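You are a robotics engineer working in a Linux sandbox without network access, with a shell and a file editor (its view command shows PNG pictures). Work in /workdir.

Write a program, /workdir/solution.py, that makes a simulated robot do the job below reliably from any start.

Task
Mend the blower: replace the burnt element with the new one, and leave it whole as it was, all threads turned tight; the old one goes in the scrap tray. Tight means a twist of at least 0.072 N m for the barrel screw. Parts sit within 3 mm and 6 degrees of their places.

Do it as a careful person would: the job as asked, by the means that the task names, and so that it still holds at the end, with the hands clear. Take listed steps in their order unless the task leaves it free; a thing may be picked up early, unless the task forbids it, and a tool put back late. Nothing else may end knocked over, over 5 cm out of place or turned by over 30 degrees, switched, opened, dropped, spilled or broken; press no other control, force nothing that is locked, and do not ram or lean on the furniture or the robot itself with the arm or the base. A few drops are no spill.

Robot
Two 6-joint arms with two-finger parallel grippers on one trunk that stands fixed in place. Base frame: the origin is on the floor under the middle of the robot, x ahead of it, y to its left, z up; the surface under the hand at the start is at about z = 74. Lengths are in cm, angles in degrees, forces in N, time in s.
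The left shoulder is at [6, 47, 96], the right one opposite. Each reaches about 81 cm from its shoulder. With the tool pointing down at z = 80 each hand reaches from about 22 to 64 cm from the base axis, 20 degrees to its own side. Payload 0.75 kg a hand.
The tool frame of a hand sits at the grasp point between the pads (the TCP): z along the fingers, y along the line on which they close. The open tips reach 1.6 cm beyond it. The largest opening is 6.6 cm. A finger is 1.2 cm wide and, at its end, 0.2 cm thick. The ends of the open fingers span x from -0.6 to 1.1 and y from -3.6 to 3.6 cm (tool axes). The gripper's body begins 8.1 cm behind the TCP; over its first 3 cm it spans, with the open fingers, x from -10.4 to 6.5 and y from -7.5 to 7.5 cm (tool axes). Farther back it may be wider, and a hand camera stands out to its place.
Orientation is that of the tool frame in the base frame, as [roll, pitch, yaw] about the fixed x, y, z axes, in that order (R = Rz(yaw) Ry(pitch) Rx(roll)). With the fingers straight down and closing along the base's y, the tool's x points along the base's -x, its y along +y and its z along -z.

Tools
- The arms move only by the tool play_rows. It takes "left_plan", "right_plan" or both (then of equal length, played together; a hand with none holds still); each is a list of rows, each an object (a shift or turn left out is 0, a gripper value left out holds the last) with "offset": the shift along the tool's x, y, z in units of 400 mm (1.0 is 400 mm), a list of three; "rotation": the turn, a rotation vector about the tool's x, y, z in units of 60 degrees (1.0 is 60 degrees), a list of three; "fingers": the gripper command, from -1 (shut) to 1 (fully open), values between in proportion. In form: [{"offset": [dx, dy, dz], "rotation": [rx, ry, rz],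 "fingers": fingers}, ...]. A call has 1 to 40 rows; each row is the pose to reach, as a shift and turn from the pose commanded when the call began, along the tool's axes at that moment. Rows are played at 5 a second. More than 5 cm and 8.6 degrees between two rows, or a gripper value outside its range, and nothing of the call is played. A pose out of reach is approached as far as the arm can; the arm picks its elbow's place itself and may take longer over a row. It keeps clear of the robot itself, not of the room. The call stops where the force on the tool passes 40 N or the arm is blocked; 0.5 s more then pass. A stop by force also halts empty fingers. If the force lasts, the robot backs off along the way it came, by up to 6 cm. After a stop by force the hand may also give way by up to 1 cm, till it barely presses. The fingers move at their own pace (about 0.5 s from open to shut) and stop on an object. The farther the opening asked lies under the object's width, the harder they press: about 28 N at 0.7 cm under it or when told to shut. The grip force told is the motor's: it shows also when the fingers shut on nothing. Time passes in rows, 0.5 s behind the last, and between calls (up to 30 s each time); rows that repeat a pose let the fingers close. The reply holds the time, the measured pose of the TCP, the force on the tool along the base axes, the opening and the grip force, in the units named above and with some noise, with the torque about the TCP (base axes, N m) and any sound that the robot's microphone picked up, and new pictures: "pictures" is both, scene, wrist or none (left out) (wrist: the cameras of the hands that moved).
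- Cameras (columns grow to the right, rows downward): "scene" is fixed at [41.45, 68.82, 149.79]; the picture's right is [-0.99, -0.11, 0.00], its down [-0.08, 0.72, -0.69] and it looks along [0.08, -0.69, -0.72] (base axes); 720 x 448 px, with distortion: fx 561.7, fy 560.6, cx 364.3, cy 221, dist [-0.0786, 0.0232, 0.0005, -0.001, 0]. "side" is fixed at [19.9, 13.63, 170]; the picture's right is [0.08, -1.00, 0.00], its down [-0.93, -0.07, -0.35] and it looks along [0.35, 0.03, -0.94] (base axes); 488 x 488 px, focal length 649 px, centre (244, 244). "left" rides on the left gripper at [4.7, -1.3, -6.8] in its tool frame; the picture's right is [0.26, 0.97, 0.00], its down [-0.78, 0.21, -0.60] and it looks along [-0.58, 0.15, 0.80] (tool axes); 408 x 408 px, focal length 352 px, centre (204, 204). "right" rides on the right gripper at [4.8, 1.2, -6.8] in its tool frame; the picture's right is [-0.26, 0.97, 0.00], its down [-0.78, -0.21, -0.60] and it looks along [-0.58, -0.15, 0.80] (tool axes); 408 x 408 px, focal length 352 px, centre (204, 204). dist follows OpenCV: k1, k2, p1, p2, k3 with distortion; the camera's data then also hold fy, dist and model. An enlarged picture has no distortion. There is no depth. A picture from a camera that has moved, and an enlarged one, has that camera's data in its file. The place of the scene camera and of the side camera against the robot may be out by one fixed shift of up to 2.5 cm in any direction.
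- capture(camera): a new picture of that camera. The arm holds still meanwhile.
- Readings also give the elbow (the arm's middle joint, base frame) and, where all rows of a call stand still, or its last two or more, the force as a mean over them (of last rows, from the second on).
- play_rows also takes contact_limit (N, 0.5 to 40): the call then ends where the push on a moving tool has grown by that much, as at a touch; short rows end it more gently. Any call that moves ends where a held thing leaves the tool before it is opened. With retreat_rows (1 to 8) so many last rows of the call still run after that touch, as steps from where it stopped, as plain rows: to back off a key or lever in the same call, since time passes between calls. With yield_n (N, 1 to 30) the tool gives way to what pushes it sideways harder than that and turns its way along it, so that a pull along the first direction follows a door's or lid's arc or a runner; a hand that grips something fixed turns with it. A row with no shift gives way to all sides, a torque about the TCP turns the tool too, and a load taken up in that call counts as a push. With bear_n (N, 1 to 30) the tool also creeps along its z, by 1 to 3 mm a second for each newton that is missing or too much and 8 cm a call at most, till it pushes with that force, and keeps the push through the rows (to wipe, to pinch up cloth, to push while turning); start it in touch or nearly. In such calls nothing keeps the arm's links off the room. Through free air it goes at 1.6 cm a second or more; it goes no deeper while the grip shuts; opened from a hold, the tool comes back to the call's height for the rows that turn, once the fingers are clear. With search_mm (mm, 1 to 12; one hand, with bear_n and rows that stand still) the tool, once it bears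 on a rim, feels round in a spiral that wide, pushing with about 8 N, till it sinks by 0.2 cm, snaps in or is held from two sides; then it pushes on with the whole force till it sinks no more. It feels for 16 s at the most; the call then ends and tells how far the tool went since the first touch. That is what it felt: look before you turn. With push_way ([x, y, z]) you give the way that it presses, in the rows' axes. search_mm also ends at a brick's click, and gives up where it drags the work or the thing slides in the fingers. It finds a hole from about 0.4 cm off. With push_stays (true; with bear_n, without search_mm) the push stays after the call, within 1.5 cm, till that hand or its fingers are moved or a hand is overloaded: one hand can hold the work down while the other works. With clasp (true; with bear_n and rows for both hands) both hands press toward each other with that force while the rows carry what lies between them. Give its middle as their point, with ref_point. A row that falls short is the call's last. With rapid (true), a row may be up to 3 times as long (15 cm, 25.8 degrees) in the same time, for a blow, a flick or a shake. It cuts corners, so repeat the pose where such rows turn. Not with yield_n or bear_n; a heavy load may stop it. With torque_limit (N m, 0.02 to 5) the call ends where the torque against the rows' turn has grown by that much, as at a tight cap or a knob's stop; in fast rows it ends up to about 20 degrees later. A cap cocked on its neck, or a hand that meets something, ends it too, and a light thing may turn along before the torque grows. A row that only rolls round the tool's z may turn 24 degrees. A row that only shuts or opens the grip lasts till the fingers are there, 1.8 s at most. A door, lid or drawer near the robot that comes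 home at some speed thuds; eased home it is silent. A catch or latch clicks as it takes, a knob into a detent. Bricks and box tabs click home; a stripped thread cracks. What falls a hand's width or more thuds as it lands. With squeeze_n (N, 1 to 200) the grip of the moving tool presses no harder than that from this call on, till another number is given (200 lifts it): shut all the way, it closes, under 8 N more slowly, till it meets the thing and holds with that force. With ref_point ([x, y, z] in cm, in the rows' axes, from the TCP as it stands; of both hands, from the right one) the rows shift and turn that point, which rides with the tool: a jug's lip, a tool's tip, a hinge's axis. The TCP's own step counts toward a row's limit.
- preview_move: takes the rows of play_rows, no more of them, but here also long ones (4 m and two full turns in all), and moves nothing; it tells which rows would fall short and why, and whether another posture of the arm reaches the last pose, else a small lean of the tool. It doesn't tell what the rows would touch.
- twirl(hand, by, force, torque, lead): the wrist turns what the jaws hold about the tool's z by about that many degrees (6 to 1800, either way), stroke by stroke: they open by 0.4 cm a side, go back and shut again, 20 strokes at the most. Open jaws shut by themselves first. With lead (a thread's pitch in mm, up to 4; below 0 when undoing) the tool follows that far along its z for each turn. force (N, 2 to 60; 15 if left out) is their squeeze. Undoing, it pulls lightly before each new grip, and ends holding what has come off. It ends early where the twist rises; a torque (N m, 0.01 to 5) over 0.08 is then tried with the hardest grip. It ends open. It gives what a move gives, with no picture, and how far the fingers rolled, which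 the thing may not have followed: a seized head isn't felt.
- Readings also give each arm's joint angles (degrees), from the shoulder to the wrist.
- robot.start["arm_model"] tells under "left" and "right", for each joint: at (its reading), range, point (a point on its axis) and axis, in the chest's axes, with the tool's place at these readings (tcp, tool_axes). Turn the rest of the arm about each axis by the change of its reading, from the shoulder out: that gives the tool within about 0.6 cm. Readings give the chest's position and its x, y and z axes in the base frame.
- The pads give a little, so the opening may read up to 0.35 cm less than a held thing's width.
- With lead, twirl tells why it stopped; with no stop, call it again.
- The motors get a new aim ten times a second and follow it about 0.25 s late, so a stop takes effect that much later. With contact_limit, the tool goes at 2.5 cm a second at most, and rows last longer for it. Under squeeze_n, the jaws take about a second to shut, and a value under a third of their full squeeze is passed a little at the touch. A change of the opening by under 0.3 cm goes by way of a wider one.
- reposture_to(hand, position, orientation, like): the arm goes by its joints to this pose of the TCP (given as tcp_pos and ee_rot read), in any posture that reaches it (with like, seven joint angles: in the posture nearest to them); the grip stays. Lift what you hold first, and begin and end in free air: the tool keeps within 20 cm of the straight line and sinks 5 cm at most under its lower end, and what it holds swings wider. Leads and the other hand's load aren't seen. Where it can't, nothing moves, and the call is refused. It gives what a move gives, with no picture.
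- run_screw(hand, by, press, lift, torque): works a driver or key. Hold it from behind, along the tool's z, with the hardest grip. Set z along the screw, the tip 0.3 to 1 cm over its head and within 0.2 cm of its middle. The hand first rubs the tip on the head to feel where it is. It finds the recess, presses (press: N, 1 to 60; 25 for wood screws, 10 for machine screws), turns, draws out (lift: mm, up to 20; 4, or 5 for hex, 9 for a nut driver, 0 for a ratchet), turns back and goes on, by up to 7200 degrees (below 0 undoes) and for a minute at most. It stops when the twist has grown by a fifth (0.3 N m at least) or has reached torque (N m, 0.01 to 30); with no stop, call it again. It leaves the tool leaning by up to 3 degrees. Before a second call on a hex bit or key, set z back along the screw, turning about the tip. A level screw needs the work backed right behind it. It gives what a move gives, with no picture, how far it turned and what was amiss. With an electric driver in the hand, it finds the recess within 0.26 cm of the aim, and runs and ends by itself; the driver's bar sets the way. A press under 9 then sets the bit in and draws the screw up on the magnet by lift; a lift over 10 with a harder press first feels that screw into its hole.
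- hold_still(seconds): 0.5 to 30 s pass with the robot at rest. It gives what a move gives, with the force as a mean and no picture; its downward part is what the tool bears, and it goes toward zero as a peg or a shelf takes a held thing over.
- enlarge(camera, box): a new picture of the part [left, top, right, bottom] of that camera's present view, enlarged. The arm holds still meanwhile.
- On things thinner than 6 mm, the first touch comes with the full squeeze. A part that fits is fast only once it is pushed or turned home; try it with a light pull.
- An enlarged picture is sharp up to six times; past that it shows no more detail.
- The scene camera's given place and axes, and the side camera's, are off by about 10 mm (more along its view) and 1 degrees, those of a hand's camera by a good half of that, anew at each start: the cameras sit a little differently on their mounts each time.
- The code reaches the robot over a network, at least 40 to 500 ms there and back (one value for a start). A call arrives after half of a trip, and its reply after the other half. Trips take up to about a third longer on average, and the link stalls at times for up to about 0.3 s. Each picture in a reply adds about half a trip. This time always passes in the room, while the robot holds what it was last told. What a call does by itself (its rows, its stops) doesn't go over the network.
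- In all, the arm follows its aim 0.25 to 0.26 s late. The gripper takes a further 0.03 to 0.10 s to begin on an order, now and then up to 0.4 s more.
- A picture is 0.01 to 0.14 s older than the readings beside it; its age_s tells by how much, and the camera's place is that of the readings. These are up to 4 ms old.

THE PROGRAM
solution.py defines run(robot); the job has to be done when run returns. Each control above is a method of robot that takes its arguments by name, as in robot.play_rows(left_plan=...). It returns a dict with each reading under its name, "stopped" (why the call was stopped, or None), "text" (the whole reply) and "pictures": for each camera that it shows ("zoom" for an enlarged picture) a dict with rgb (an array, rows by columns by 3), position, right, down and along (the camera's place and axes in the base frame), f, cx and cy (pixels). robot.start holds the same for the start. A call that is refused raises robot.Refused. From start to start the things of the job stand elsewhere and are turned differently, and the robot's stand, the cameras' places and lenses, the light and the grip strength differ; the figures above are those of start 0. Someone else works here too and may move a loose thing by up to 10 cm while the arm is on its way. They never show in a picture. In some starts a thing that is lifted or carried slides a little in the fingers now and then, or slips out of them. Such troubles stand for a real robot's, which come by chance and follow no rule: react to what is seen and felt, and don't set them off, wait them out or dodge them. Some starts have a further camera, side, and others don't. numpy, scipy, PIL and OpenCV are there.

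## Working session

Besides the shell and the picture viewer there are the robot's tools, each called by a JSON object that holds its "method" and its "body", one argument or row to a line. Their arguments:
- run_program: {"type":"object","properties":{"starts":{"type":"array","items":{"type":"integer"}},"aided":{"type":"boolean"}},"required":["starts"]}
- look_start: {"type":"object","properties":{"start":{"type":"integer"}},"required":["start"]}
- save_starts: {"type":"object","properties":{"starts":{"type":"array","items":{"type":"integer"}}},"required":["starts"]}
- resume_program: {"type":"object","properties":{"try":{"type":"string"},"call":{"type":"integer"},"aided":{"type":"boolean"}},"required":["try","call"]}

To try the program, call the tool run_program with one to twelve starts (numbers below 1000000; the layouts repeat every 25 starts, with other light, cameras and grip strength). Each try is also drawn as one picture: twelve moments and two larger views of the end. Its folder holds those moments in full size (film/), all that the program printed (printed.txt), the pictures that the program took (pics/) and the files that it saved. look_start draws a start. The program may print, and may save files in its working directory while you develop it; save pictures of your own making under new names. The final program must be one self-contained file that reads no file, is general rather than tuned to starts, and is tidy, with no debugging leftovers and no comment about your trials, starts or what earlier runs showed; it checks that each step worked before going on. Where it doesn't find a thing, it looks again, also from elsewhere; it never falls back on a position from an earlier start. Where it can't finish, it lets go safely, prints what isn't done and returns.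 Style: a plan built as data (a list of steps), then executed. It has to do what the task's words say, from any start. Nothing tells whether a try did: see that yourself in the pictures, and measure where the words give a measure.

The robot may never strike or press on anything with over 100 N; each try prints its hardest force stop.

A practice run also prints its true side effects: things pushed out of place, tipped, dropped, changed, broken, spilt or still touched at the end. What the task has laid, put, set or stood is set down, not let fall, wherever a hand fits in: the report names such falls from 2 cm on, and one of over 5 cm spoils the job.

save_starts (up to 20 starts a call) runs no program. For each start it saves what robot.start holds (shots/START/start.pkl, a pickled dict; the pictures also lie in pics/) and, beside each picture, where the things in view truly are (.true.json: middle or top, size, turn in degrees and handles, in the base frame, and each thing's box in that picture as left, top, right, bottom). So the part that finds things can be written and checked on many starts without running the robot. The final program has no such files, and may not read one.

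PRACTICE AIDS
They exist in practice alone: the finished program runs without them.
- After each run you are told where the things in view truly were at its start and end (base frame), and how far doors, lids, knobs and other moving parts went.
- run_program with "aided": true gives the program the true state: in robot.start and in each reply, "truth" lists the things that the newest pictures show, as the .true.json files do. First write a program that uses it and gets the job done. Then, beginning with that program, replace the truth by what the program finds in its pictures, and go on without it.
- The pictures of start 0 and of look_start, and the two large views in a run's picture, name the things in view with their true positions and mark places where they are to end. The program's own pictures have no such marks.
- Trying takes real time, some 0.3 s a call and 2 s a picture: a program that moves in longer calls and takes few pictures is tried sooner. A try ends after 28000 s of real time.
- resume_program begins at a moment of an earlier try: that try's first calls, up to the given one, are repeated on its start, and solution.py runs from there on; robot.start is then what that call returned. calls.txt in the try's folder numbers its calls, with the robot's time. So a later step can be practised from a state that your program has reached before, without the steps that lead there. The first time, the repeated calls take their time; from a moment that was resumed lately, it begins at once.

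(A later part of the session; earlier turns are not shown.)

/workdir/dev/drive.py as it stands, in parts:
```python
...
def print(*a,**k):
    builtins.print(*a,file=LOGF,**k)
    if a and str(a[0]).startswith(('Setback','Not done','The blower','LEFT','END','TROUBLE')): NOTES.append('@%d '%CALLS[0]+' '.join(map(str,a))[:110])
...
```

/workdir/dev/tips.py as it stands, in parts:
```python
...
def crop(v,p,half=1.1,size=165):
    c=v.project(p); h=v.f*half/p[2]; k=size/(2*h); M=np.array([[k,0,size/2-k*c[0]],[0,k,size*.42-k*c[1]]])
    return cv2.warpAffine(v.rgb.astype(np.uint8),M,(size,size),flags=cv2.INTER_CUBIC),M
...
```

View /workdir/pics/a.png

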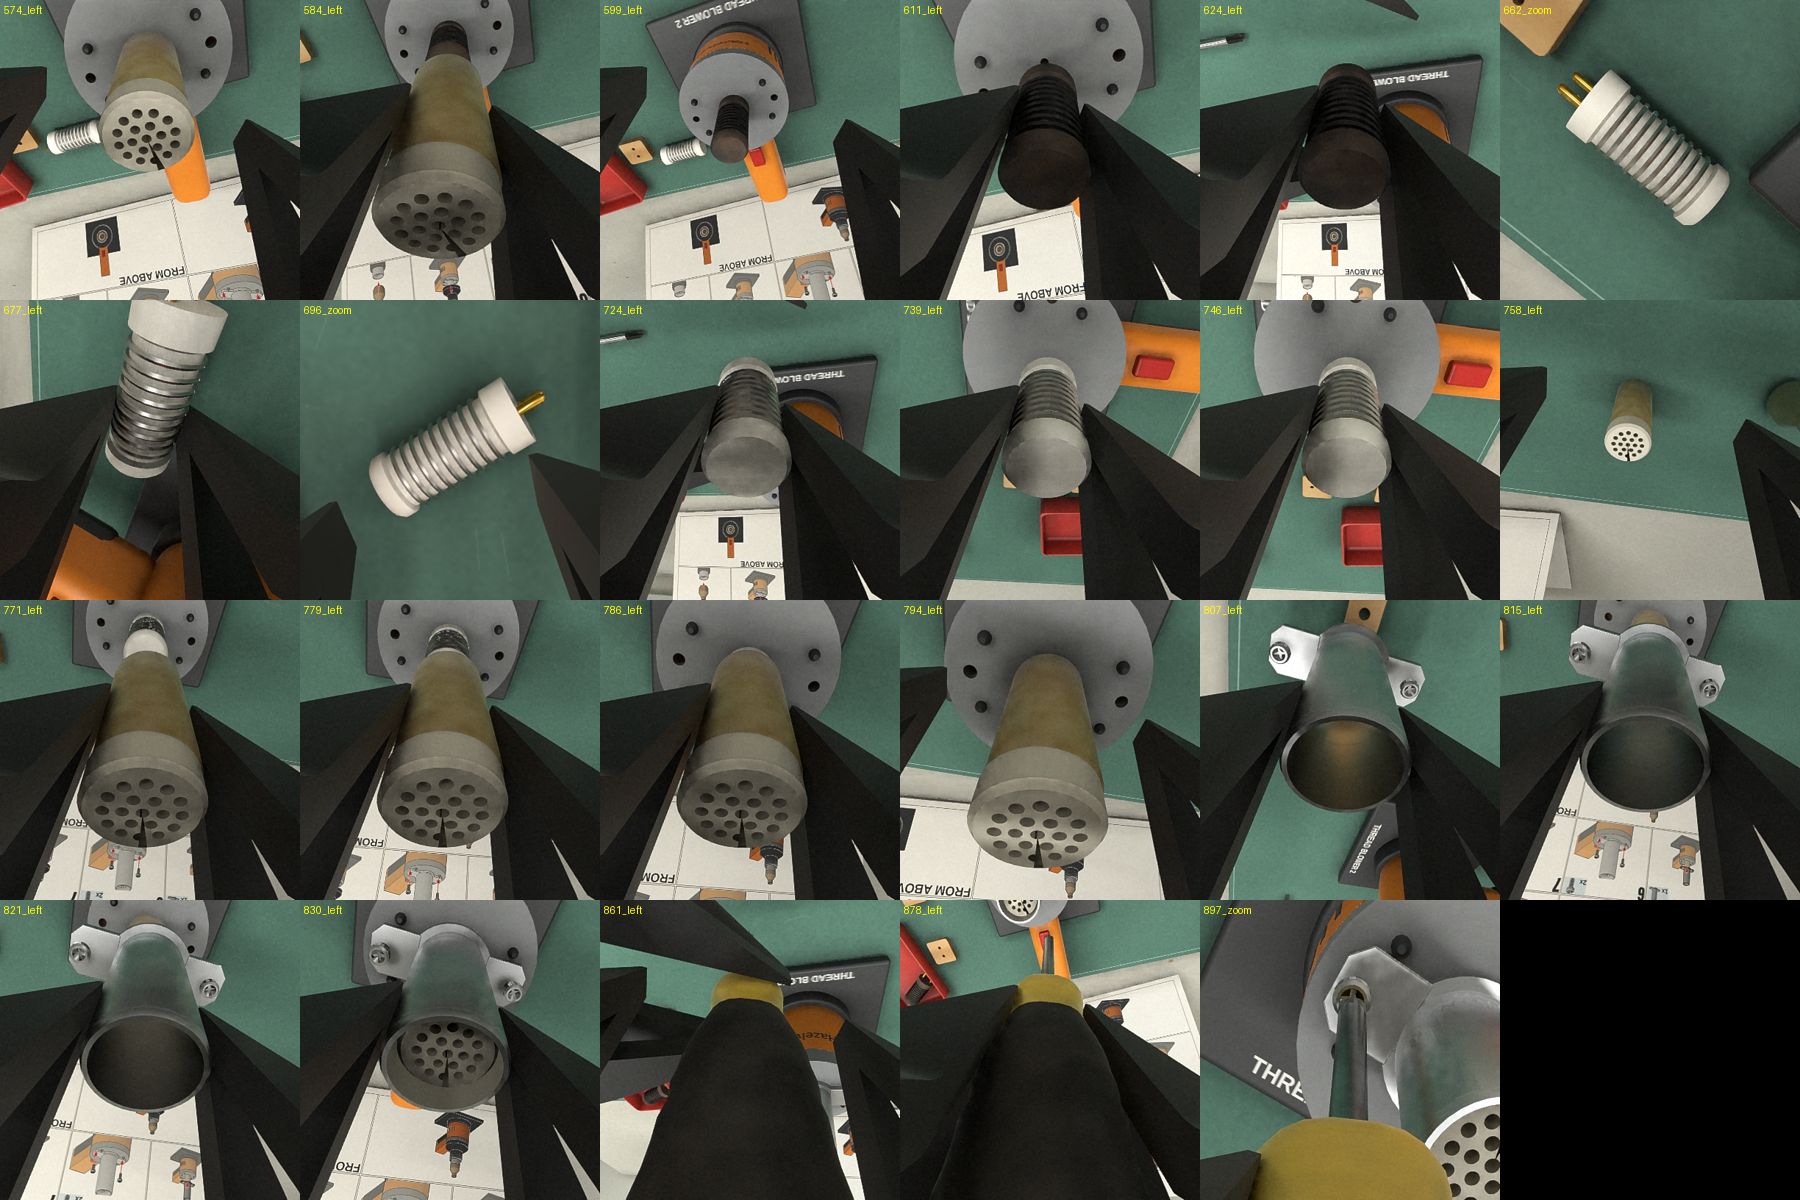

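```bash
cd /workdir && cat > dev/mt2.py <<'E'
import sys,glob,os,re
from PIL import Image, ImageDraw
# last left picture before the guard goes on, and first with the nozzle off
def pics(run):
    return sorted((int(os.path.basename(p).split('_')[0]),p) for p in glob.glob(f'/workdir/runs/{run}/pics/*_left.png'))
size=200
runs=sys.argv[1:]
cols=9
im=Image.new('RGB',(cols*size,len(runs)*size))
for r,run in enumerate(runs):
    P=pics(run)
    early=[p for n,p in P if 100<n<150][::2][:5]
    late=[p for n,p in P][-34:-6:7]
    for c,p in enumerate((early+late)[:cols]):
        a=Image.open(p).convert('RGB').resize((size,size))
        ImageDraw.Draw(a).text((4,4),run[-3:]+' '+os.path.basename(p)[:-9],fill=(255,255,0))
        im.paste(a,(c*size,r*size))
im.save('/workdir/pics/a.png')
E
python3 dev/mt2.py 091_start227 091_start237 091_start244 091_start238 091_start241
```

```text
(no output)
```

View /workdir/pics/a.png

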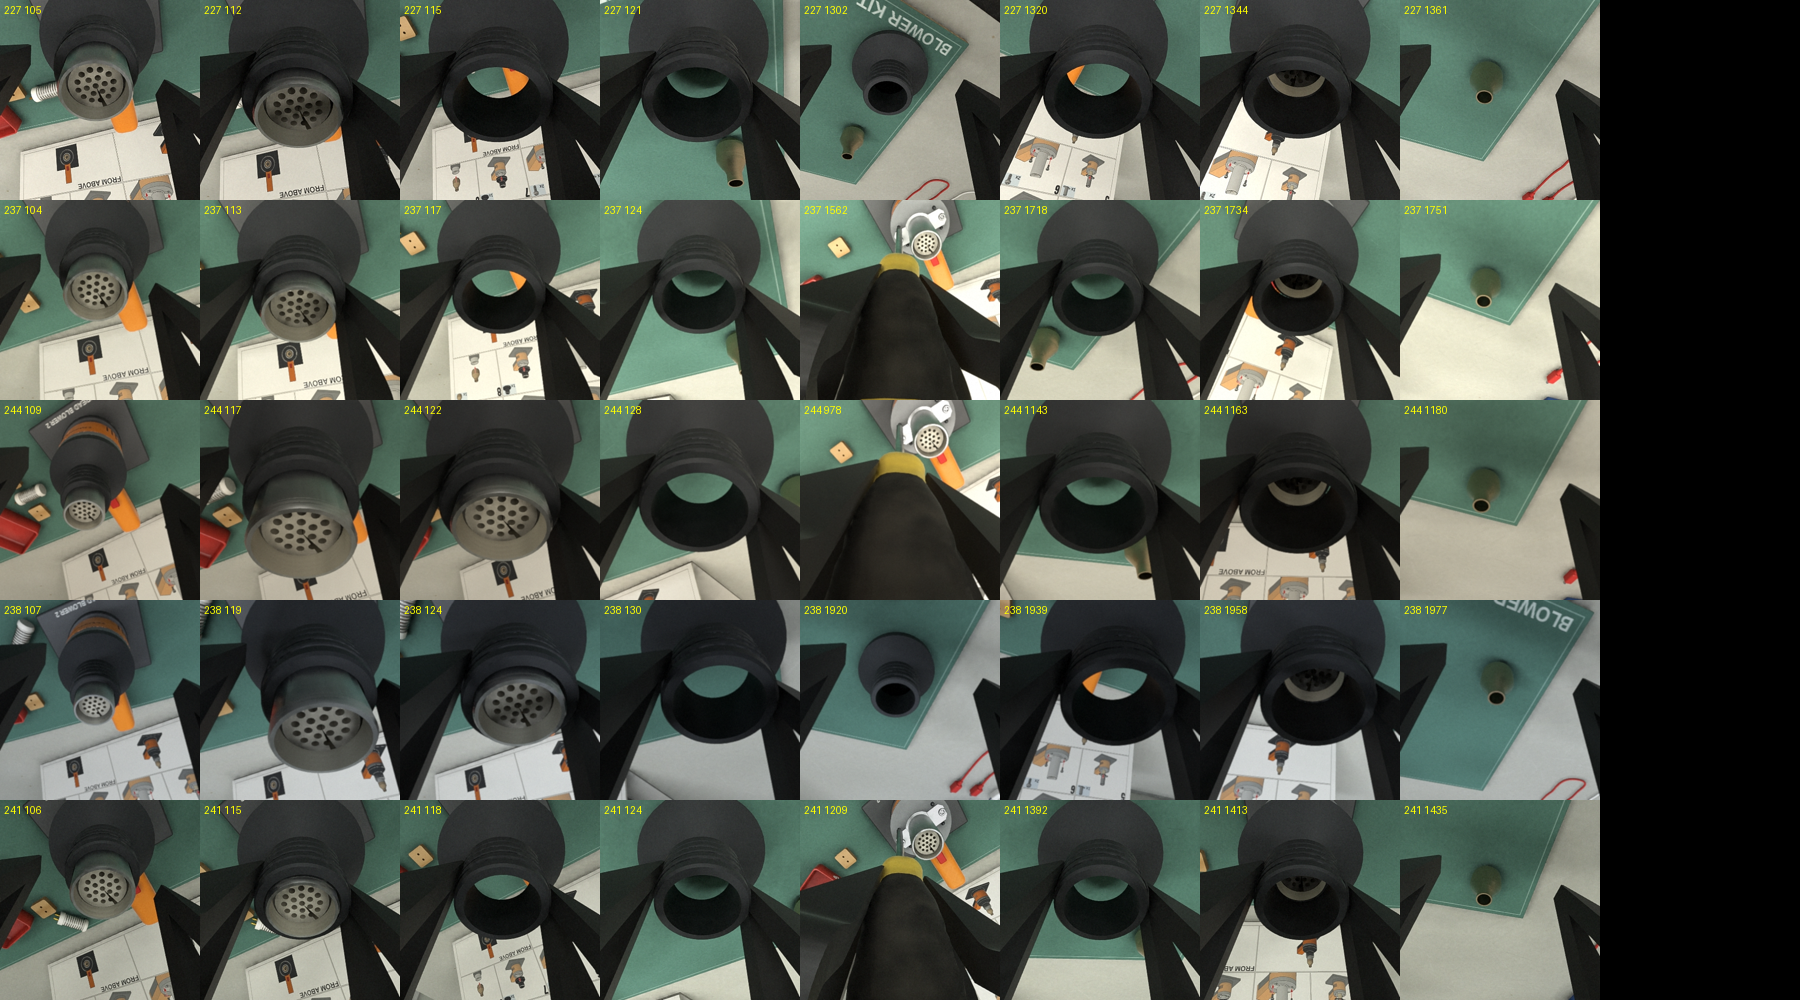

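```bash
cd /workdir && sed -n 1,80p dev/drive.py; grep -n -i "torque" runs/081_start171/log.txt | tail -12 | cut -c1-260; echo; awk '$2>1150 && $2<1540' runs/091_start227/calls.txt | awk '{printf "%s:%s:%s ", $1, $2, substr($4,1,1)}'
```

```text
CFG=json.load(open('/workdir/dev/cfg.json'))
globals().update(CFG.get('set',{}))
class Done(Exception): pass
import builtins
LOGF=open('log.txt','w',buffering=1); NOTES=[]
def print(*a,**k):
    builtins.print(*a,file=LOGF,**k)
    if a and str(a[0]).startswith(('Setback','Not done','The blower','LEFT','END','TROUBLE')): NOTES.append('@%d '%CALLS[0]+' '.join(map(str,a))[:110])
_attempt=Job.attempt; NEXT=[0]; T0=time.time()
def attempt(self,action,*args):
    step=(action,*args); k=NEXT[0]; own=k<len(PLAN) and PLAN[k]==step
    if own and k>=CFG.get('end',99) or time.time()-T0>CFG.get('cap',3300): raise Done
    print('STEP',k if own else '-',action,*args,'call',CALLS[0],'t',self.link.readings['time'],'real',round(time.time()-T0),flush=True)
    r=_attempt(self,action,*args)
    if r is None and own: NEXT[0]+=1
    dump(self,'c%d.pkl'%CALLS[0],step=NEXT[0],trouble=r is not None)
    open('states.txt','a').write('%s %s c%d.pkl\n'%(self.link.readings['time'],','.join(map(str,self.link.readings['left_tcp_pos'])),CALLS[0]))
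    if r is not None:
        import traceback; print('   at',' > '.join('%s:%d'%(f.name,f.lineno) for f in traceback.extract_tb(r.__traceback__)[1:] if f.name!='g'),'call',CALLS[0])
    elif TRUTH and args and isinstance(args[0],str) and args[0] in TN: compare(self,'blower',args[0])
    if r is not None and CFG.get('halt'): print('TROUBLE',r); raise Done
    return r
Job.attempt=attempt
_run=run
def run(robot):
    VERB[0]=CFG.get('verb',1); print('wall',time.strftime('%H:%M:%S')); job=None
    try:
        if robot.start['time']==0 and CFG.get('exp0'):
            exec(open('/workdir/dev/'+CFG['exp0']).read(),globals()); return experiment(Job(robot))
        if robot.start['time']==0: return _run(robot)
        if 'state' in CFG: name=glob.glob('/workdir/runs/'+CFG['state'])[0]
        else:
            key='%s %s '%(robot.start['time'],','.join(map(str,robot.start['left_tcp_pos'])))
            name=[os.path.dirname(f)+'/'+l.split()[2] for f in sorted(glob.glob('/workdir/runs/*/states.txt')) for l in open(f) if l.startswith(key)][-1]
        S=pickle.load(open(name,'rb')); job=restore(Job,robot,name); NEXT[0]=CFG.get('step',S.get('step')); print('resumed',name)
        if CFG.get('exp'):
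            exec(open('/workdir/dev/'+CFG['exp']).read(),globals()); return experiment(job)
        if S.get('trouble'): job.attempt('recover')
        print('LEFT',list(execute(job,PLAN[NEXT[0]:])))
    except Done: pass
    finally:
        savelog(); print('END call',CALLS[0],'real',round(time.time()-T0),'wall',time.strftime('%H:%M:%S'),'cpu',round(time.process_time()),'cwd',os.getcwd(),'MB',__import__('resource').getrusage(0).ru_maxrss//1024,{k:np.round(v).tolist() for k,v in SPENT.items()}); builtins.print('\n'.join(NOTES if len(NOTES)<9 else NOTES[:4]+['...']+NOTES[-4:]))
112:      ! call 766 stopped in row 7 (left hand): the torque grew by the amount asked; the commanded pose is n
113:      ! call 767 stopped in row 4 (left hand): the torque grew by the amount asked; the commanded pose is n

888:1151.1:p 889:1151.2:c 890:1153.0:p 891:1153.8:p 892:1154.7:p 893:1154.8:c 894:1156.3:p 895:1157.1:p 896:1157.9:p 897:1158.7:p 898:1158.8:e 899:1160.2:p 900:1162.2:p 901:1163.0:p 902:1163.8:p 903:1164.7:p 904:1165.5:p 905:1166.3:p 906:1166.4:e 907:1167.6:p 908:1168.3:p 909:1169.2:p 910:1170.0:p 911:1170.8:p 912:1171.6:p 913:1172.4:p 914:1173.2:p 915:1174.0:p 916:1177.2:p 917:1177.2:e 918:1178.5:p 919:1179.7:p 920:1183.4:p 921:1186.6:p 922:1186.7:c 923:1187.1:e 924:1190.3:p 925:1190.4:c 926:1192.0:p 927:1193.0:p 928:1193.1:c 929:1194.6:p 930:1195.4:p 931:1196.2:p 932:1196.3:e 933:1197.7:p 934:1199.8:p 935:1200.8:p 936:1201.8:p 937:1202.6:p 938:1202.7:e 939:1204.0:p 940:1204.8:p 941:1205.6:p 942:1208.8:p 943:1208.9:e 944:1210.1:p 945:1213.3:p 946:1214.1:p 947:1214.2:e 948:1215.7:p 949:1216.5:p 950:1217.3:p 951:1218.1:p 952:1218.9:p 953:1222.3:p 954:1222.4:e 955:1223.7:p 956:1224.9:p 957:1228.4:p 958:1231.7:p 959:1231.7:c 960:1232.2:e 961:1235.4:p 962:1235.5:c 963:1237.1:p 964:1237.9:p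 965:1238.7:p 966:1238.8:c 967:1240.6:p 968:1241.4:p 969:1242.4:p 970:1242.5:e 971:1244.0:p 972:1246.0:p 973:1246.8:p 974:1247.8:p 975:1248.6:p 976:1248.7:e 977:1250.0:p 978:1250.8:p 979:1251.6:p 980:1254.8:p 981:1254.9:e 982:1256.2:p 983:1259.5:p 984:1260.2:p 985:1260.3:e 986:1261.7:p 987:1262.5:p 988:1265.7:p 989:1265.8:e 990:1267.4:p 991:1268.6:p 992:1272.3:p 993:1275.5:p 994:1275.6:c 995:1276.0:e 996:1279.1:p 997:1279.2:c 998:1280.8:p 999:1280.9:c 1000:1282.3:p 1001:1283.1:p 1002:1283.9:p 1003:1284.0:e 1004:1285.3:p 1005:1287.3:p 1006:1288.2:p 1007:1289.1:p 1008:1289.9:p 1009:1290.7:p 1010:1290.8:e 1011:1292.1:p 1012:1292.9:p 1013:1293.7:p 1014:1296.9:p 1015:1297.0:e 1016:1298.3:p 1017:1301.5:p 1018:1302.3:p 1019:1303.1:p 1020:1303.9:p 1021:1304.0:e 1022:1305.2:p 1023:1306.0:p 1024:1306.8:p 1025:1307.7:p 1026:1308.5:p 1027:1311.7:p 1028:1311.8:e 1029:1313.0:p 1030:1316.2:p 1031:1317.0:p 1032:1317.8:p 1033:1318.6:p 1034:1318.7:e 1035:1320.0:p 1036:1320.8:p 1037:1321.6:p 1038:1322.4:p 1039:1323.2:p 1040:1324.0:p 1041:1329.4:p 1042:1329.5:e 1043:1330.8:p 1044:1334.0:p 1045:1335.3:p 1046:1336.2:p 1047:1337.0:p 1048:1337.8:p 1049:1337.8:e 1050:1339.2:p 1051:1340.0:p 1052:1340.8:p 1053:1341.6:p 1054:1344.6:p 1055:1345.9:p 1056:1346.0:e 1057:1347.2:p 1058:1348.5:p 1059:1351.3:p 1060:1351.4:c 1061:1351.8:e 1062:1355.4:p 1063:1356.4:p 1064:1356.5:c 1065:1358.0:p 1066:1358.8:p 1067:1358.9:c 1068:1360.5:p 1069:1361.3:p 1070:1362.1:p 1071:1363.0:p 1072:1363.1:e 1073:1364.4:p 1074:1366.4:p 1075:1367.2:p 1076:1368.0:p 1077:1368.8:p 1078:1369.6:p 1079:1370.4:p 1080:1370.5:e 1081:1371.7:p 1082:1372.5:p 1083:1373.3:p 1084:1374.1:p 1085:1375.1:p 1086:1375.9:p 1087:1376.7:p 1088:1377.5:p 1089:1378.3:p 1090:1379.2:p 1091:1380.0:p 1092:1380.8:p 1093:1381.9:p 1094:1382.7:p 1095:1383.5:p 1096:1384.3:p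 1097:1385.1:p 1098:1385.9:p 1099:1386.7:p 1100:1387.5:p 1101:1388.3:p 1102:1389.1:p 1103:1392.3:p 1104:1392.4:e 1105:1394.0:p 1106:1397.2:p 1107:1398.0:p 1108:1398.8:p 1109:1399.6:p 1110:1400.6:p 1111:1400.7:e 1112:1402.0:p 1113:1402.8:p 1114:1403.7:p 1115:1404.5:p 1116:1405.3:p 1117:1406.3:p 1118:1409.6:p 1119:1409.6:e 1120:1410.9:p 1121:1414.1:p 1122:1415.1:p 1123:1415.2:e 1124:1416.4:p 1125:1417.2:p 1126:1418.0:p 1127:1418.8:p 1128:1419.7:p 1129:1420.5:p 1130:1423.7:p 1131:1423.8:e 1132:1425.2:p 1133:1428.4:p 1134:1429.2:p 1135:1430.0:p 1136:1430.8:p 1137:1430.9:e 1138:1432.0:p 1139:1432.8:p 1140:1433.6:p 1141:1436.9:p 1142:1437.0:e 1143:1438.3:p 1144:1439.1:p 1145:1442.3:p 1146:1443.1:p 1147:1443.9:p 1148:1444.0:e 1149:1445.4:p 1150:1446.2:p 1151:1447.0:p 1152:1447.8:p 1153:1448.6:p 1154:1449.4:p 1155:1452.6:p 1156:1452.7:e 1157:1454.1:p 1158:1457.3:p 1159:1458.2:p 1160:1459.0:p 1161:1459.8:p 1162:1459.9:e 1163:1461.1:p 1164:1461.9:p 1165:1465.1:p 1166:1465.2:e 1167:1466.4:p 1168:1469.6:p 1169:1470.4:p 1170:1471.2:p 1171:1472.0:p 1172:1472.1:e 1173:1473.3:p 1174:1474.1:p 1175:1479.4:p 1176:1479.5:e 1177:1480.8:p 1178:1484.0:p 1179:1484.9:p 1180:1485.7:p 1181:1486.5:p 1182:1487.3:p 1183:1488.1:p 1184:1488.2:e 1185:1489.4:p 1186:1490.2:p 1187:1491.0:p 1188:1496.2:p 1189:1496.3:e 1190:1497.7:p 1191:1501.0:p 1192:1501.8:p 1193:1502.7:p 1194:1502.8:e 1195:1504.2:p 1196:1505.0:p 1197:1506.8:p 1198:1508.0:p 1199:1508.1:e 1200:1509.4:p 1201:1510.6:p 1202:1511.6:p 1203:1515.9:p 1204:1516.0:c 1205:1521.2:p 1206:1521.3:c 1207:1523.3:p 1208:1523.4:c 1209:1524.0:c 1210:1525.3:p 1211:1525.4:c 1212:1526.1:c 1213:1527.4:p 1214:1528.2:p 1215:1529.0:p 1216:1529.8:p 1217:1531.8:p 1218:1533.2:p 1219:1534.5:p 1220:1534.6:c 1221:1537.8:p 1222:1539.4:p 
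```

```bash
cd /workdir && cmp solution.py dev/solution_091.py && cat > solution.py <<'E'
def run(robot):
    def show(tag, r):
        screws = [t for t in (r.get("truth") or []) if "screw" in str(t) and "driver" not in str(t)]
        if isinstance(r.get("truth"), dict):
            screws = {k: v for k, v in r["truth"].items() if "screw" in k and "driver" not in k}
        print(tag, "q", r["left_joint angles"][-1], "Mz", r["left_moment"][2], "stop", bool(r["stopped"]), str(screws)[:330])
    show("start", robot.start)
    show("hold", robot.play_rows(left_plan=[{}] * 2, pictures="wrist"))
    for k in range(16):
        show("back", robot.play_rows(left_plan=[{"rotation": [0, 0, -8 / 60]}], pictures="wrist"))
    for k in range(18):
        show("forth", robot.play_rows(left_plan=[{"rotation": [0, 0, 8 / 60]}], pictures="wrist"))
E
```

```text
(no output)
```

{"method": "resume_program", "body": {
  "try": "091_start227",
  "call": 1198,
  "aided": true
}}

```text
start 227: the program ran to its end; ended at 1539 s after 35 calls; force stops 0; side effects: bl driver is still touched; picture: runs/092_start227/film.png
truly, at the start (base frame, cm): steel barrel middle [50.5, 19.0, 88.1], turned -90.0 degrees; heat guard middle [50.5, 19.0, 87.3], turned -90.0 degrees; new element middle [58.3, 8.6, 76.0], turned -179.0 degrees; nozzle middle [50.5, 19.0, 93.5], turned -90.0 degrees; scrap tray top [58.4, -4.3, 75.3], turned 7.0 degrees; cross screwdriver middle [39.0, -5.0, 76.4], turned 90.0 degrees; hand blower middle [54.3, 19.0, 79.8], turned -90.0 degrees; scrap tray middle [58.4, -4.3, 76.3], turned 7.0 degrees; blower kit board middle [49.0, 19.0, 74.9], turned -90.0 degrees
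truly, at the end (base frame, cm): ceramic diffuser middle [50.7, 18.9, 90.4], turned -83.0 degrees; steel barrel middle [50.7, 18.9, 88.1], turned -90.0 degrees; heat guard middle [38.4, 55.0, 77.8], turned -90.0 degrees; new element middle [50.7, 18.9, 86.6], turned 90.0 degrees; barrel screw middle [50.7, 22.0, 84.4], turned -106.0 degrees; barrel screw middle [50.7, 15.8, 84.4], turned 17.0 degrees; nozzle middle [50.6, 55.0, 77.1], turned -90.0 degrees; burnt element middle [61.4, -3.1, 76.5], turned -150.0 degrees; scrap tray top [58.4, -4.4, 75.3], turned 7.0 degrees; cross screwdriver middle [50.8, 15.6, 95.1], turned -93.0 degrees; hand blower middle [54.4, 18.9, 79.8], turned -90.0 degrees; blower kit board middle [49.1, 19.0, 74.9], turned -90.0 degrees; scrap tray middle [58.4, -4.4, 76.3], turned 7.0 degrees; blower leaflet middle [80.2, 16.4, 87.3], turned -86.0 degrees
, 0.9, 1.6], 'yaw': 112.0, 'tilt': 0, 'foot_top_z': [83.6, 85.2]}]
forth q 127.8 Mz 0.04 stop False [{'name': 'barrel screw', 'centre': [50.7, 15.8, 84.4], 'size': [0.9, 0.9, 1.6], 'yaw': 106.0, 'tilt': 0, 'foot_top_z': [83.6, 85.2]}]
forth q 119.9 Mz 0.08 stop False [{'name': 'barrel screw', 'centre': [50.7, 15.8, 84.4], 'size': [0.9, 0.9, 1.6], 'yaw': 100.0, 'tilt': 0, 'foot_top_z': [83.6, 85.2]}]
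forth q 112.2 Mz 0.09 stop False [{'name': 'barrel screw', 'centre': [50.7, 15.8, 84.4], 'size': [0.9, 0.9, 1.6], 'yaw': 93.0, 'tilt': 0, 'foot_top_z': [83.6, 85.2]}]
forth q 104.4 Mz 0.17 stop False [{'name': 'barrel screw', 'centre': [50.7, 15.8, 84.4], 'size': [0.9, 0.9, 1.6], 'yaw': 85.0, 'tilt': 0, 'foot_top_z': [83.6, 85.2]}]
forth q 96.7 Mz 0.2 stop False [{'name': 'barrel screw', 'centre': [50.7, 15.8, 84.4], 'size': [0.9, 0.9, 1.6], 'yaw': 77.0, 'tilt': 0, 'foot_top_z': [83.6, 85.2]}]
forth q 88.8 Mz 0.23 stop False [{'name': 'barrel screw', 'centre': [50.7, 15.8, 84.4], 'size': [0.9, 0.9, 1.6], 'yaw': 69.0, 'tilt': 0, 'foot_top_z': [83.6, 85.2]}]
forth q 81.6 Mz 0.31 stop False [{'name': 'barrel screw', 'centre': [50.7, 15.8, 84.4], 'size': [0.9, 0.9, 1.6], 'yaw': 62.0, 'tilt': 0, 'foot_top_z': [83.6, 85.2]}]
forth q 73.8 Mz 0.39 stop False [{'name': 'barrel screw', 'centre': [50.7, 15.8, 84.4], 'size': [0.9, 0.9, 1.6], 'yaw': 55.0, 'tilt': 0, 'foot_top_z': [83.6, 85.2]}]
forth q 66.1 Mz 0.45 stop False [{'name': 'barrel screw', 'centre': [50.7, 15.8, 84.4], 'size': [0.9, 0.9, 1.6], 'yaw': 47.0, 'tilt': 0, 'foot_top_z': [83.6, 85.2]}]
forth q 58.7 Mz 0.55 stop False [{'name': 'barrel screw', 'centre': [50.7, 15.8, 84.4], 'size': [0.9, 0.9, 1.6], 'yaw': 40.0, 'tilt': 0, 'foot_top_z': [83.6, 85.2]}]
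forth q 50.7 Mz 0.48 stop False [{'name': 'barrel screw', 'centre': [50.7, 15.8, 84.4], 'size': [0.9, 0.9, 1.6], 'yaw': 32.0, 'tilt': 0, 'foot_top_z': [83.6, 85.2]}]
forth q 42.7 Mz 0.55 stop False [{'name': 'barrel screw', 'centre': [50.7, 22.0, 84.4], 'size': [0.9, 0.9, 1.6], 'yaw': -106.0, 'tilt': 0, 'foot_top_z': [83.6, 85.2]}, {'name': 'barrel screw', 'centre': [50.7, 15.8, 84.4], 'size': [0.9, 0.9, 1.6], 'yaw': 24.0, 'tilt': 0, 'foot_top_z': [83.6, 85.2]}]
forth q 35.4 Mz 0.59 stop False [{'name': 'barrel screw', 'centre': [50.7, 22.0, 84.4], 'size': [0.9, 0.9, 1.6], 'yaw': -106.0, 'tilt': 0, 'foot_top_z': [83.6, 85.2]}, {'name': 'barrel screw', 'centre': [50.7, 15.8, 84.4], 'size': [0.9, 0.9, 1.6], 'yaw': 18.0, 'tilt': 0, 'foot_top_z': [83.6, 85.2]}]
```

```bash
cd /workdir && cp dev/solution_091.py solution.py && ls runs | tail -2 && cut -c1-420 runs/092*/printed.txt
```

```text
091_start249
092_start227
start q 82.9 Mz 0.04 stop True []
hold q 82.9 Mz 0.03 stop False [{'name': 'barrel screw', 'centre': [50.7, 15.8, 84.4], 'size': [0.9, 0.9, 1.6], 'yaw': 57.0, 'tilt': 0, 'foot_top_z': [83.6, 85.2]}]
back q 89.3 Mz -0.22 stop False [{'name': 'barrel screw', 'centre': [50.7, 15.8, 84.4], 'size': [0.9, 0.9, 1.6], 'yaw': 58.0, 'tilt': 0, 'foot_top_z': [83.6, 85.2]}]
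back q 97.8 Mz -0.16 stop False [{'name': 'barrel screw', 'centre': [50.7, 15.8, 84.4], 'size': [0.9, 0.9, 1.6], 'yaw': 67.0, 'tilt': 0, 'foot_top_z': [83.6, 85.2]}]
back q 106.0 Mz -0.11 stop False [{'name': 'barrel screw', 'centre': [50.7, 15.8, 84.4], 'size': [0.9, 0.9, 1.6], 'yaw': 75.0, 'tilt': 0, 'foot_top_z': [83.6, 85.2]}]
back q 114.6 Mz -0.07 stop False [{'name': 'barrel screw', 'centre': [50.7, 15.8, 84.4], 'size': [0.9, 0.9, 1.6], 'yaw': 84.0, 'tilt': 0, 'foot_top_z': [83.6, 85.2]}]
back q 122.3 Mz -0.05 stop False [{'name': 'barrel screw', 'centre': [50.7, 15.8, 84.4], 'size': [0.9, 0.9, 1.6], 'yaw': 91.0, 'tilt': 0, 'foot_top_z': [83.6, 85.2]}]
back q 130.6 Mz -0.06 stop False [{'name': 'barrel screw', 'centre': [50.7, 15.8, 84.4], 'size': [0.9, 0.9, 1.6], 'yaw': 100.0, 'tilt': 0, 'foot_top_z': [83.6, 85.2]}]
back q 138.5 Mz -0.02 stop False [{'name': 'barrel screw', 'centre': [50.7, 15.8, 84.4], 'size': [0.9, 0.9, 1.6], 'yaw': 109.0, 'tilt': 0, 'foot_top_z': [83.6, 85.2]}]
back q 146.8 Mz 0.0 stop False [{'name': 'barrel screw', 'centre': [50.7, 15.8, 84.4], 'size': [0.9, 0.9, 1.6], 'yaw': 117.0, 'tilt': 0, 'foot_top_z': [83.6, 85.2]}]
back q 154.7 Mz -0.03 stop False [{'name': 'barrel screw', 'centre': [50.7, 15.8, 84.4], 'size': [0.9, 0.9, 1.6], 'yaw': 125.0, 'tilt': 0, 'foot_top_z': [83.6, 85.2]}]
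back q 162.7 Mz 0.0 stop False [{'name': 'barrel screw', 'centre': [50.7, 15.8, 84.4], 'size': [0.9, 0.9, 1.6], 'yaw': 133.0, 'tilt': 0, 'foot_top_z': [83.6, 85.2]}]
back q 170.6 Mz -0.03 stop False [{'name': 'barrel screw', 'centre': [50.7, 15.8, 84.4], 'size': [0.9, 0.9, 1.6], 'yaw': 141.0, 'tilt': 0, 'foot_top_z': [83.6, 85.2]}]
back q 175.2 Mz 0.02 stop False [{'name': 'barrel screw', 'centre': [50.7, 15.8, 84.4], 'size': [0.9, 0.9, 1.6], 'yaw': 145.0, 'tilt': 0, 'foot_top_z': [83.6, 85.2]}]
back q 175.2 Mz 0.01 stop False [{'name': 'barrel screw', 'centre': [50.7, 15.8, 84.4], 'size': [0.9, 0.9, 1.6], 'yaw': 145.0, 'tilt': 0, 'foot_top_z': [83.6, 85.2]}]
back q 175.2 Mz 0.01 stop False [{'name': 'barrel screw', 'centre': [50.7, 15.8, 84.4], 'size': [0.9, 0.9, 1.6], 'yaw': 145.0, 'tilt': 0, 'foot_top_z': [83.6, 85.2]}]
back q 175.2 Mz -0.01 stop False [{'name': 'barrel screw', 'centre': [50.7, 15.8, 84.4], 'size': [0.9, 0.9, 1.6], 'yaw': 145.0, 'tilt': 0, 'foot_top_z': [83.6, 85.2]}]
back q 175.2 Mz 0.01 stop False [{'name': 'barrel screw', 'centre': [50.7, 15.8, 84.4], 'size': [0.9, 0.9, 1.6], 'yaw': 145.0, 'tilt': 0, 'foot_top_z': [83.6, 85.2]}]
forth q 167.6 Mz 0.0 stop False [{'name': 'barrel screw', 'centre': [50.7, 15.8, 84.4], 'size': [0.9, 0.9, 1.6], 'yaw': 138.0, 'tilt': 0, 'foot_top_z': [83.6, 85.2]}]
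forth q 159.5 Mz 0.02 stop False [{'name': 'barrel screw', 'centre': [50.7, 15.8, 84.4], 'size': [0.9, 0.9, 1.6], 'yaw': 130.0, 'tilt': 0, 'foot_top_z': [83.6, 85.2]}]
forth q 151.7 Mz 0.0 stop False [{'name': 'barrel screw', 'centre': [50.7, 15.8, 84.4], 'size': [0.9, 0.9, 1.6], 'yaw': 123.0, 'tilt': 0, 'foot_top_z': [83.6, 85.2]}]
forth q 143.8 Mz 0.06 stop False [{'name': 'barrel screw', 'centre': [50.7, 15.8, 84.4], 'size': [0.9, 0.9, 1.6], 'yaw': 115.0, 'tilt': 0, 'foot_top_z': [83.6, 85.2]}]
forth q 135.8 Mz 0.04 stop False [{'name': 'barrel screw', 'centre': [50.7, 15.8, 84.4], 'size': [0.9, 0.9, 1.6], 'yaw': 112.0, 'tilt': 0, 'foot_top_z': [83.6, 85.2]}]
forth q 127.8 Mz 0.04 stop False [{'name': 'barrel screw', 'centre': [50.7, 15.8, 84.4], 'size': [0.9, 0.9, 1.6], 'yaw': 106.0, 'tilt': 0, 'foot_top_z': [83.6, 85.2]}]
forth q 119.9 Mz 0.08 stop False [{'name': 'barrel screw', 'centre': [50.7, 15.8, 84.4], 'size': [0.9, 0.9, 1.6], 'yaw': 100.0, 'tilt': 0, 'foot_top_z': [83.6, 85.2]}]
forth q 112.2 Mz 0.09 stop False [{'name': 'barrel screw', 'centre': [50.7, 15.8, 84.4], 'size': [0.9, 0.9, 1.6], 'yaw': 93.0, 'tilt': 0, 'foot_top_z': [83.6, 85.2]}]
forth q 104.4 Mz 0.17 stop False [{'name': 'barrel screw', 'centre': [50.7, 15.8, 84.4], 'size': [0.9, 0.9, 1.6], 'yaw': 85.0, 'tilt': 0, 'foot_top_z': [83.6, 85.2]}]
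forth q 96.7 Mz 0.2 stop False [{'name': 'barrel screw', 'centre': [50.7, 15.8, 84.4], 'size': [0.9, 0.9, 1.6], 'yaw': 77.0, 'tilt': 0, 'foot_top_z': [83.6, 85.2]}]
forth q 88.8 Mz 0.23 stop False [{'name': 'barrel screw', 'centre': [50.7, 15.8, 84.4], 'size': [0.9, 0.9, 1.6], 'yaw': 69.0, 'tilt': 0, 'foot_top_z': [83.6, 85.2]}]
forth q 81.6 Mz 0.31 stop False [{'name': 'barrel screw', 'centre': [50.7, 15.8, 84.4], 'size': [0.9, 0.9, 1.6], 'yaw': 62.0, 'tilt': 0, 'foot_top_z': [83.6, 85.2]}]
forth q 73.8 Mz 0.39 stop False [{'name': 'barrel screw', 'centre': [50.7, 15.8, 84.4], 'size': [0.9, 0.9, 1.6], 'yaw': 55.0, 'tilt': 0, 'foot_top_z': [83.6, 85.2]}]
forth q 66.1 Mz 0.45 stop False [{'name': 'barrel screw', 'centre': [50.7, 15.8, 84.4], 'size': [0.9, 0.9, 1.6], 'yaw': 47.0, 'tilt': 0, 'foot_top_z': [83.6, 85.2]}]
forth q 58.7 Mz 0.55 stop False [{'name': 'barrel screw', 'centre': [50.7, 15.8, 84.4], 'size': [0.9, 0.9, 1.6], 'yaw': 40.0, 'tilt': 0, 'foot_top_z': [83.6, 85.2]}]
forth q 50.7 Mz 0.48 stop False [{'name': 'barrel screw', 'centre': [50.7, 15.8, 84.4], 'size': [0.9, 0.9, 1.6], 'yaw': 32.0, 'tilt': 0, 'foot_top_z': [83.6, 85.2]}]
forth q 42.7 Mz 0.55 stop False [{'name': 'barrel screw', 'centre': [50.7, 22.0, 84.4], 'size': [0.9, 0.9, 1.6], 'yaw': -106.0, 'tilt': 0, 'foot_top_z': [83.6, 85.2]}, {'name': 'barrel screw', 'centre': [50.7, 15.8, 84.4], 'size': [0.9, 0.9, 1.6], 'yaw': 24.0, 'tilt': 0, 'foot_top_z': [83.6, 85.2]}]
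forth q 35.4 Mz 0.59 stop False [{'name': 'barrel screw', 'centre': [50.7, 22.0, 84.4], 'size': [0.9, 0.9, 1.6], 'yaw': -106.0, 'tilt': 0, 'foot_top_z': [83.6, 85.2]}, {'name': 'barrel screw', 'centre': [50.7, 15.8, 84.4], 'size': [0.9, 0.9, 1.6], 'yaw': 18.0, 'tilt': 0, 'foot_top_z': [83.6, 85.2]}]
```

```bash
cd /workdir && cmp solution.py runs/091_start249/solution.py && echo same-as-tested; grep -n -E "open\(|pickle|truth|/workdir|\.save\(|imwrite|TODO|debug|start [0-9]|earlier run" solution.py; grep -n "print(" solution.py; sed -n 1,22p solution.py; sed -n '/^PLAN/,$p' solution.py
python3 - <<'E'
from PIL import Image, ImageDraw
S=[226,227,228,230,232,233,235,237,238,241,244,249]
im=Image.new('RGB',(3*640,4*400))
for i,s in enumerate(S):
    a=Image.open(f'/workdir/runs/091_start{s}/film.png').convert('RGB').crop((0,600,640,1000))
    ImageDraw.Draw(a).text((6,6),str(s),fill=(255,255,0))
    im.paste(a,((i%3)*640,(i//3)*400))
im.save('/workdir/pics/a.png')
E
```

```text
same-as-tested
2361:        print(f"Setback in '{describe(step)}': {trouble}")
2377:        print("Not done:", "; ".join(map(describe, left_over)))
2379:        print("The blower is mended.")
"""Mends the hand blower: strips it, swaps the burnt element and builds it up again.

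Lengths are in cm and angles in degrees. Poses are (position, rotation matrix) in the base frame.
"""
import collections
import functools
import itertools

import cv2
import numpy as np
from scipy.spatial import cKDTree
from scipy.spatial.transform import Rotation

UPRIGHT = X, Y, Z = np.eye(3)
ORIGIN = np.zeros(3)


class Trouble(Exception):
    """A step did not work. It may name steps that have to be done before it is tried again."""

    def __init__(self, what, first=()):
        super().__init__(what)
PLAN = [
    ("learn_mount", "right"),
    ("learn_mount", "left"),
    ("find_kit",),
    ("survey",),
    ("find", "tray"),
    ("find", "driver"),
    ("find", "new element"),
    ("take_off", "nozzle"),
    ("take_off", "guard"),
    *UNDO_SCREWS,
    ("take_off", "barrel"),
    ("take_off", "sleeve"),
    ("scrap", "burnt element"),
    ("put_on", "new element"),
    ("put_on", "sleeve"),
    ("put_on", "barrel"),
    ("tighten", 0),
    ("tighten", 1),
    ("put_back", "driver"),
    ("put_on", "guard"),
    ("put_on", "nozzle"),
    ("clear_hands",),
]
RETREAT = [("put_away", "left"), ("put_away", "right"), ("let_go", "left"), ("let_go", "right"), ("clear_hands",)]
MOST_SETBACKS = 6


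def describe(step):
    return " ".join(map(str, step)).replace("_", " ")


def execute(job, plan):
    """Works through a plan; a step that fails is tried again. Returns the steps that are not done."""
    steps, setbacks = collections.deque(plan), collections.Counter()
    while steps:
        step = steps[0]
        job.world.retries = setbacks[step]
        trouble = job.attempt(*step)
        if trouble is None:
            steps.popleft()
            continue
        print(f"Setback in '{describe(step)}': {trouble}")
        setbacks[step] += 1
        if job.attempt("recover"):
            job.attempt("recover")
        if setbacks[step] > MOST_SETBACKS:
            break
        steps.extendleft(reversed(trouble.first))
    return steps


def run(robot):
    job = Job(robot)
    left_over = execute(job, PLAN)
    if left_over:
        for step in RETREAT:
            execute(job, [step])
        print("Not done:", "; ".join(map(describe, left_over)))
    else:
        print("The blower is mended.")
```

View /workdir/pics/a.png

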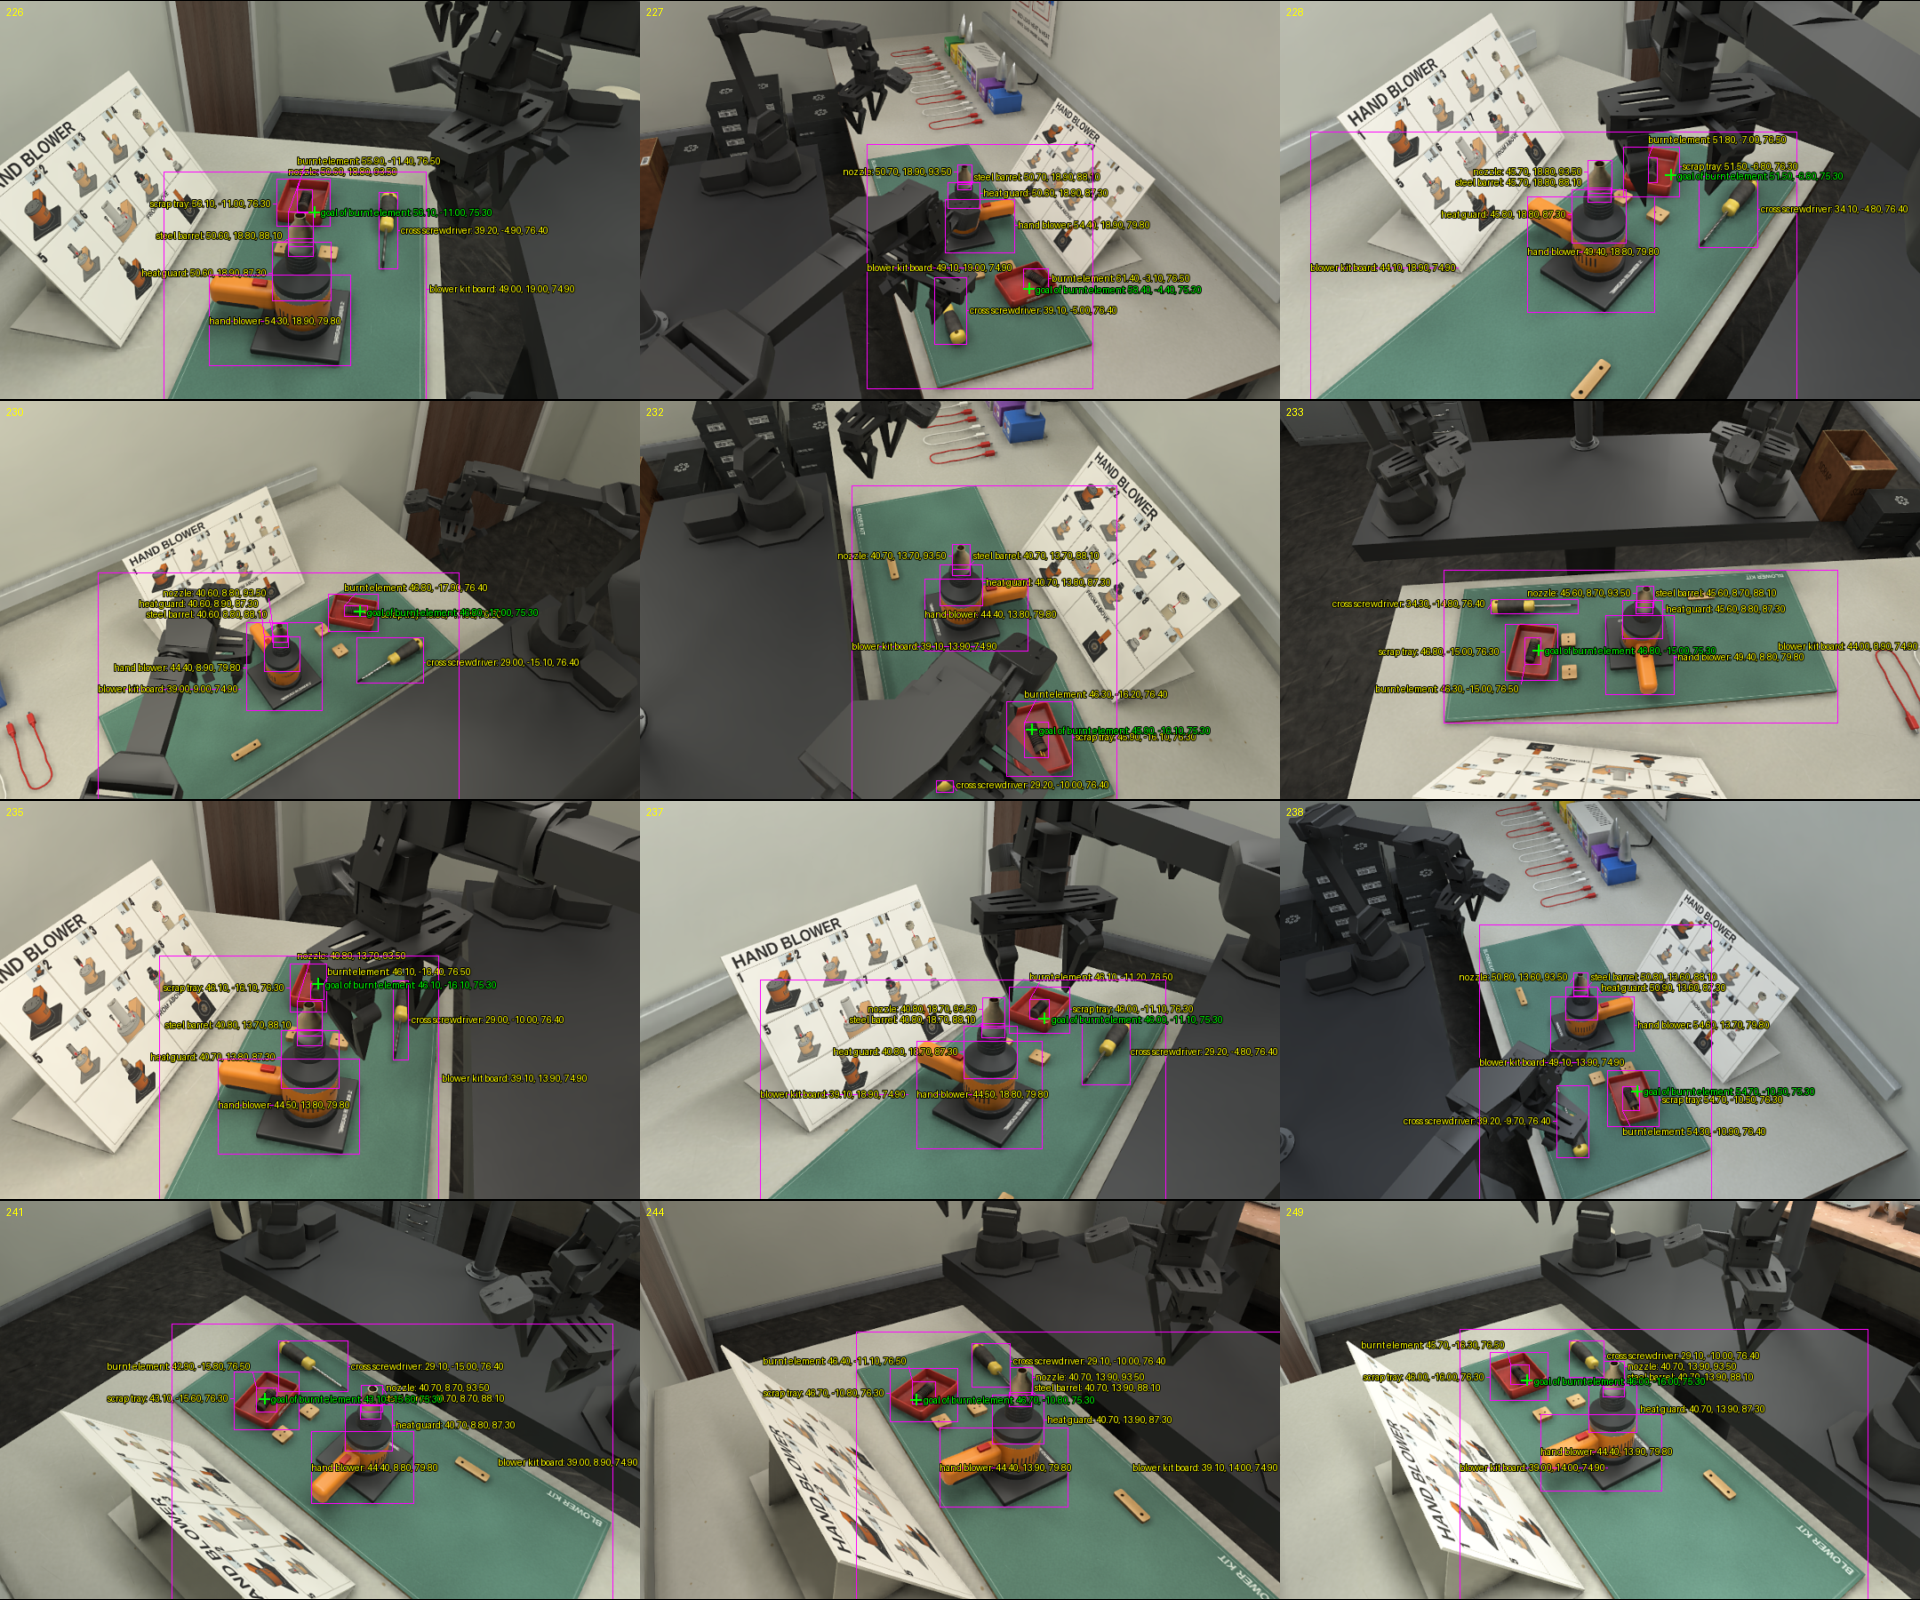

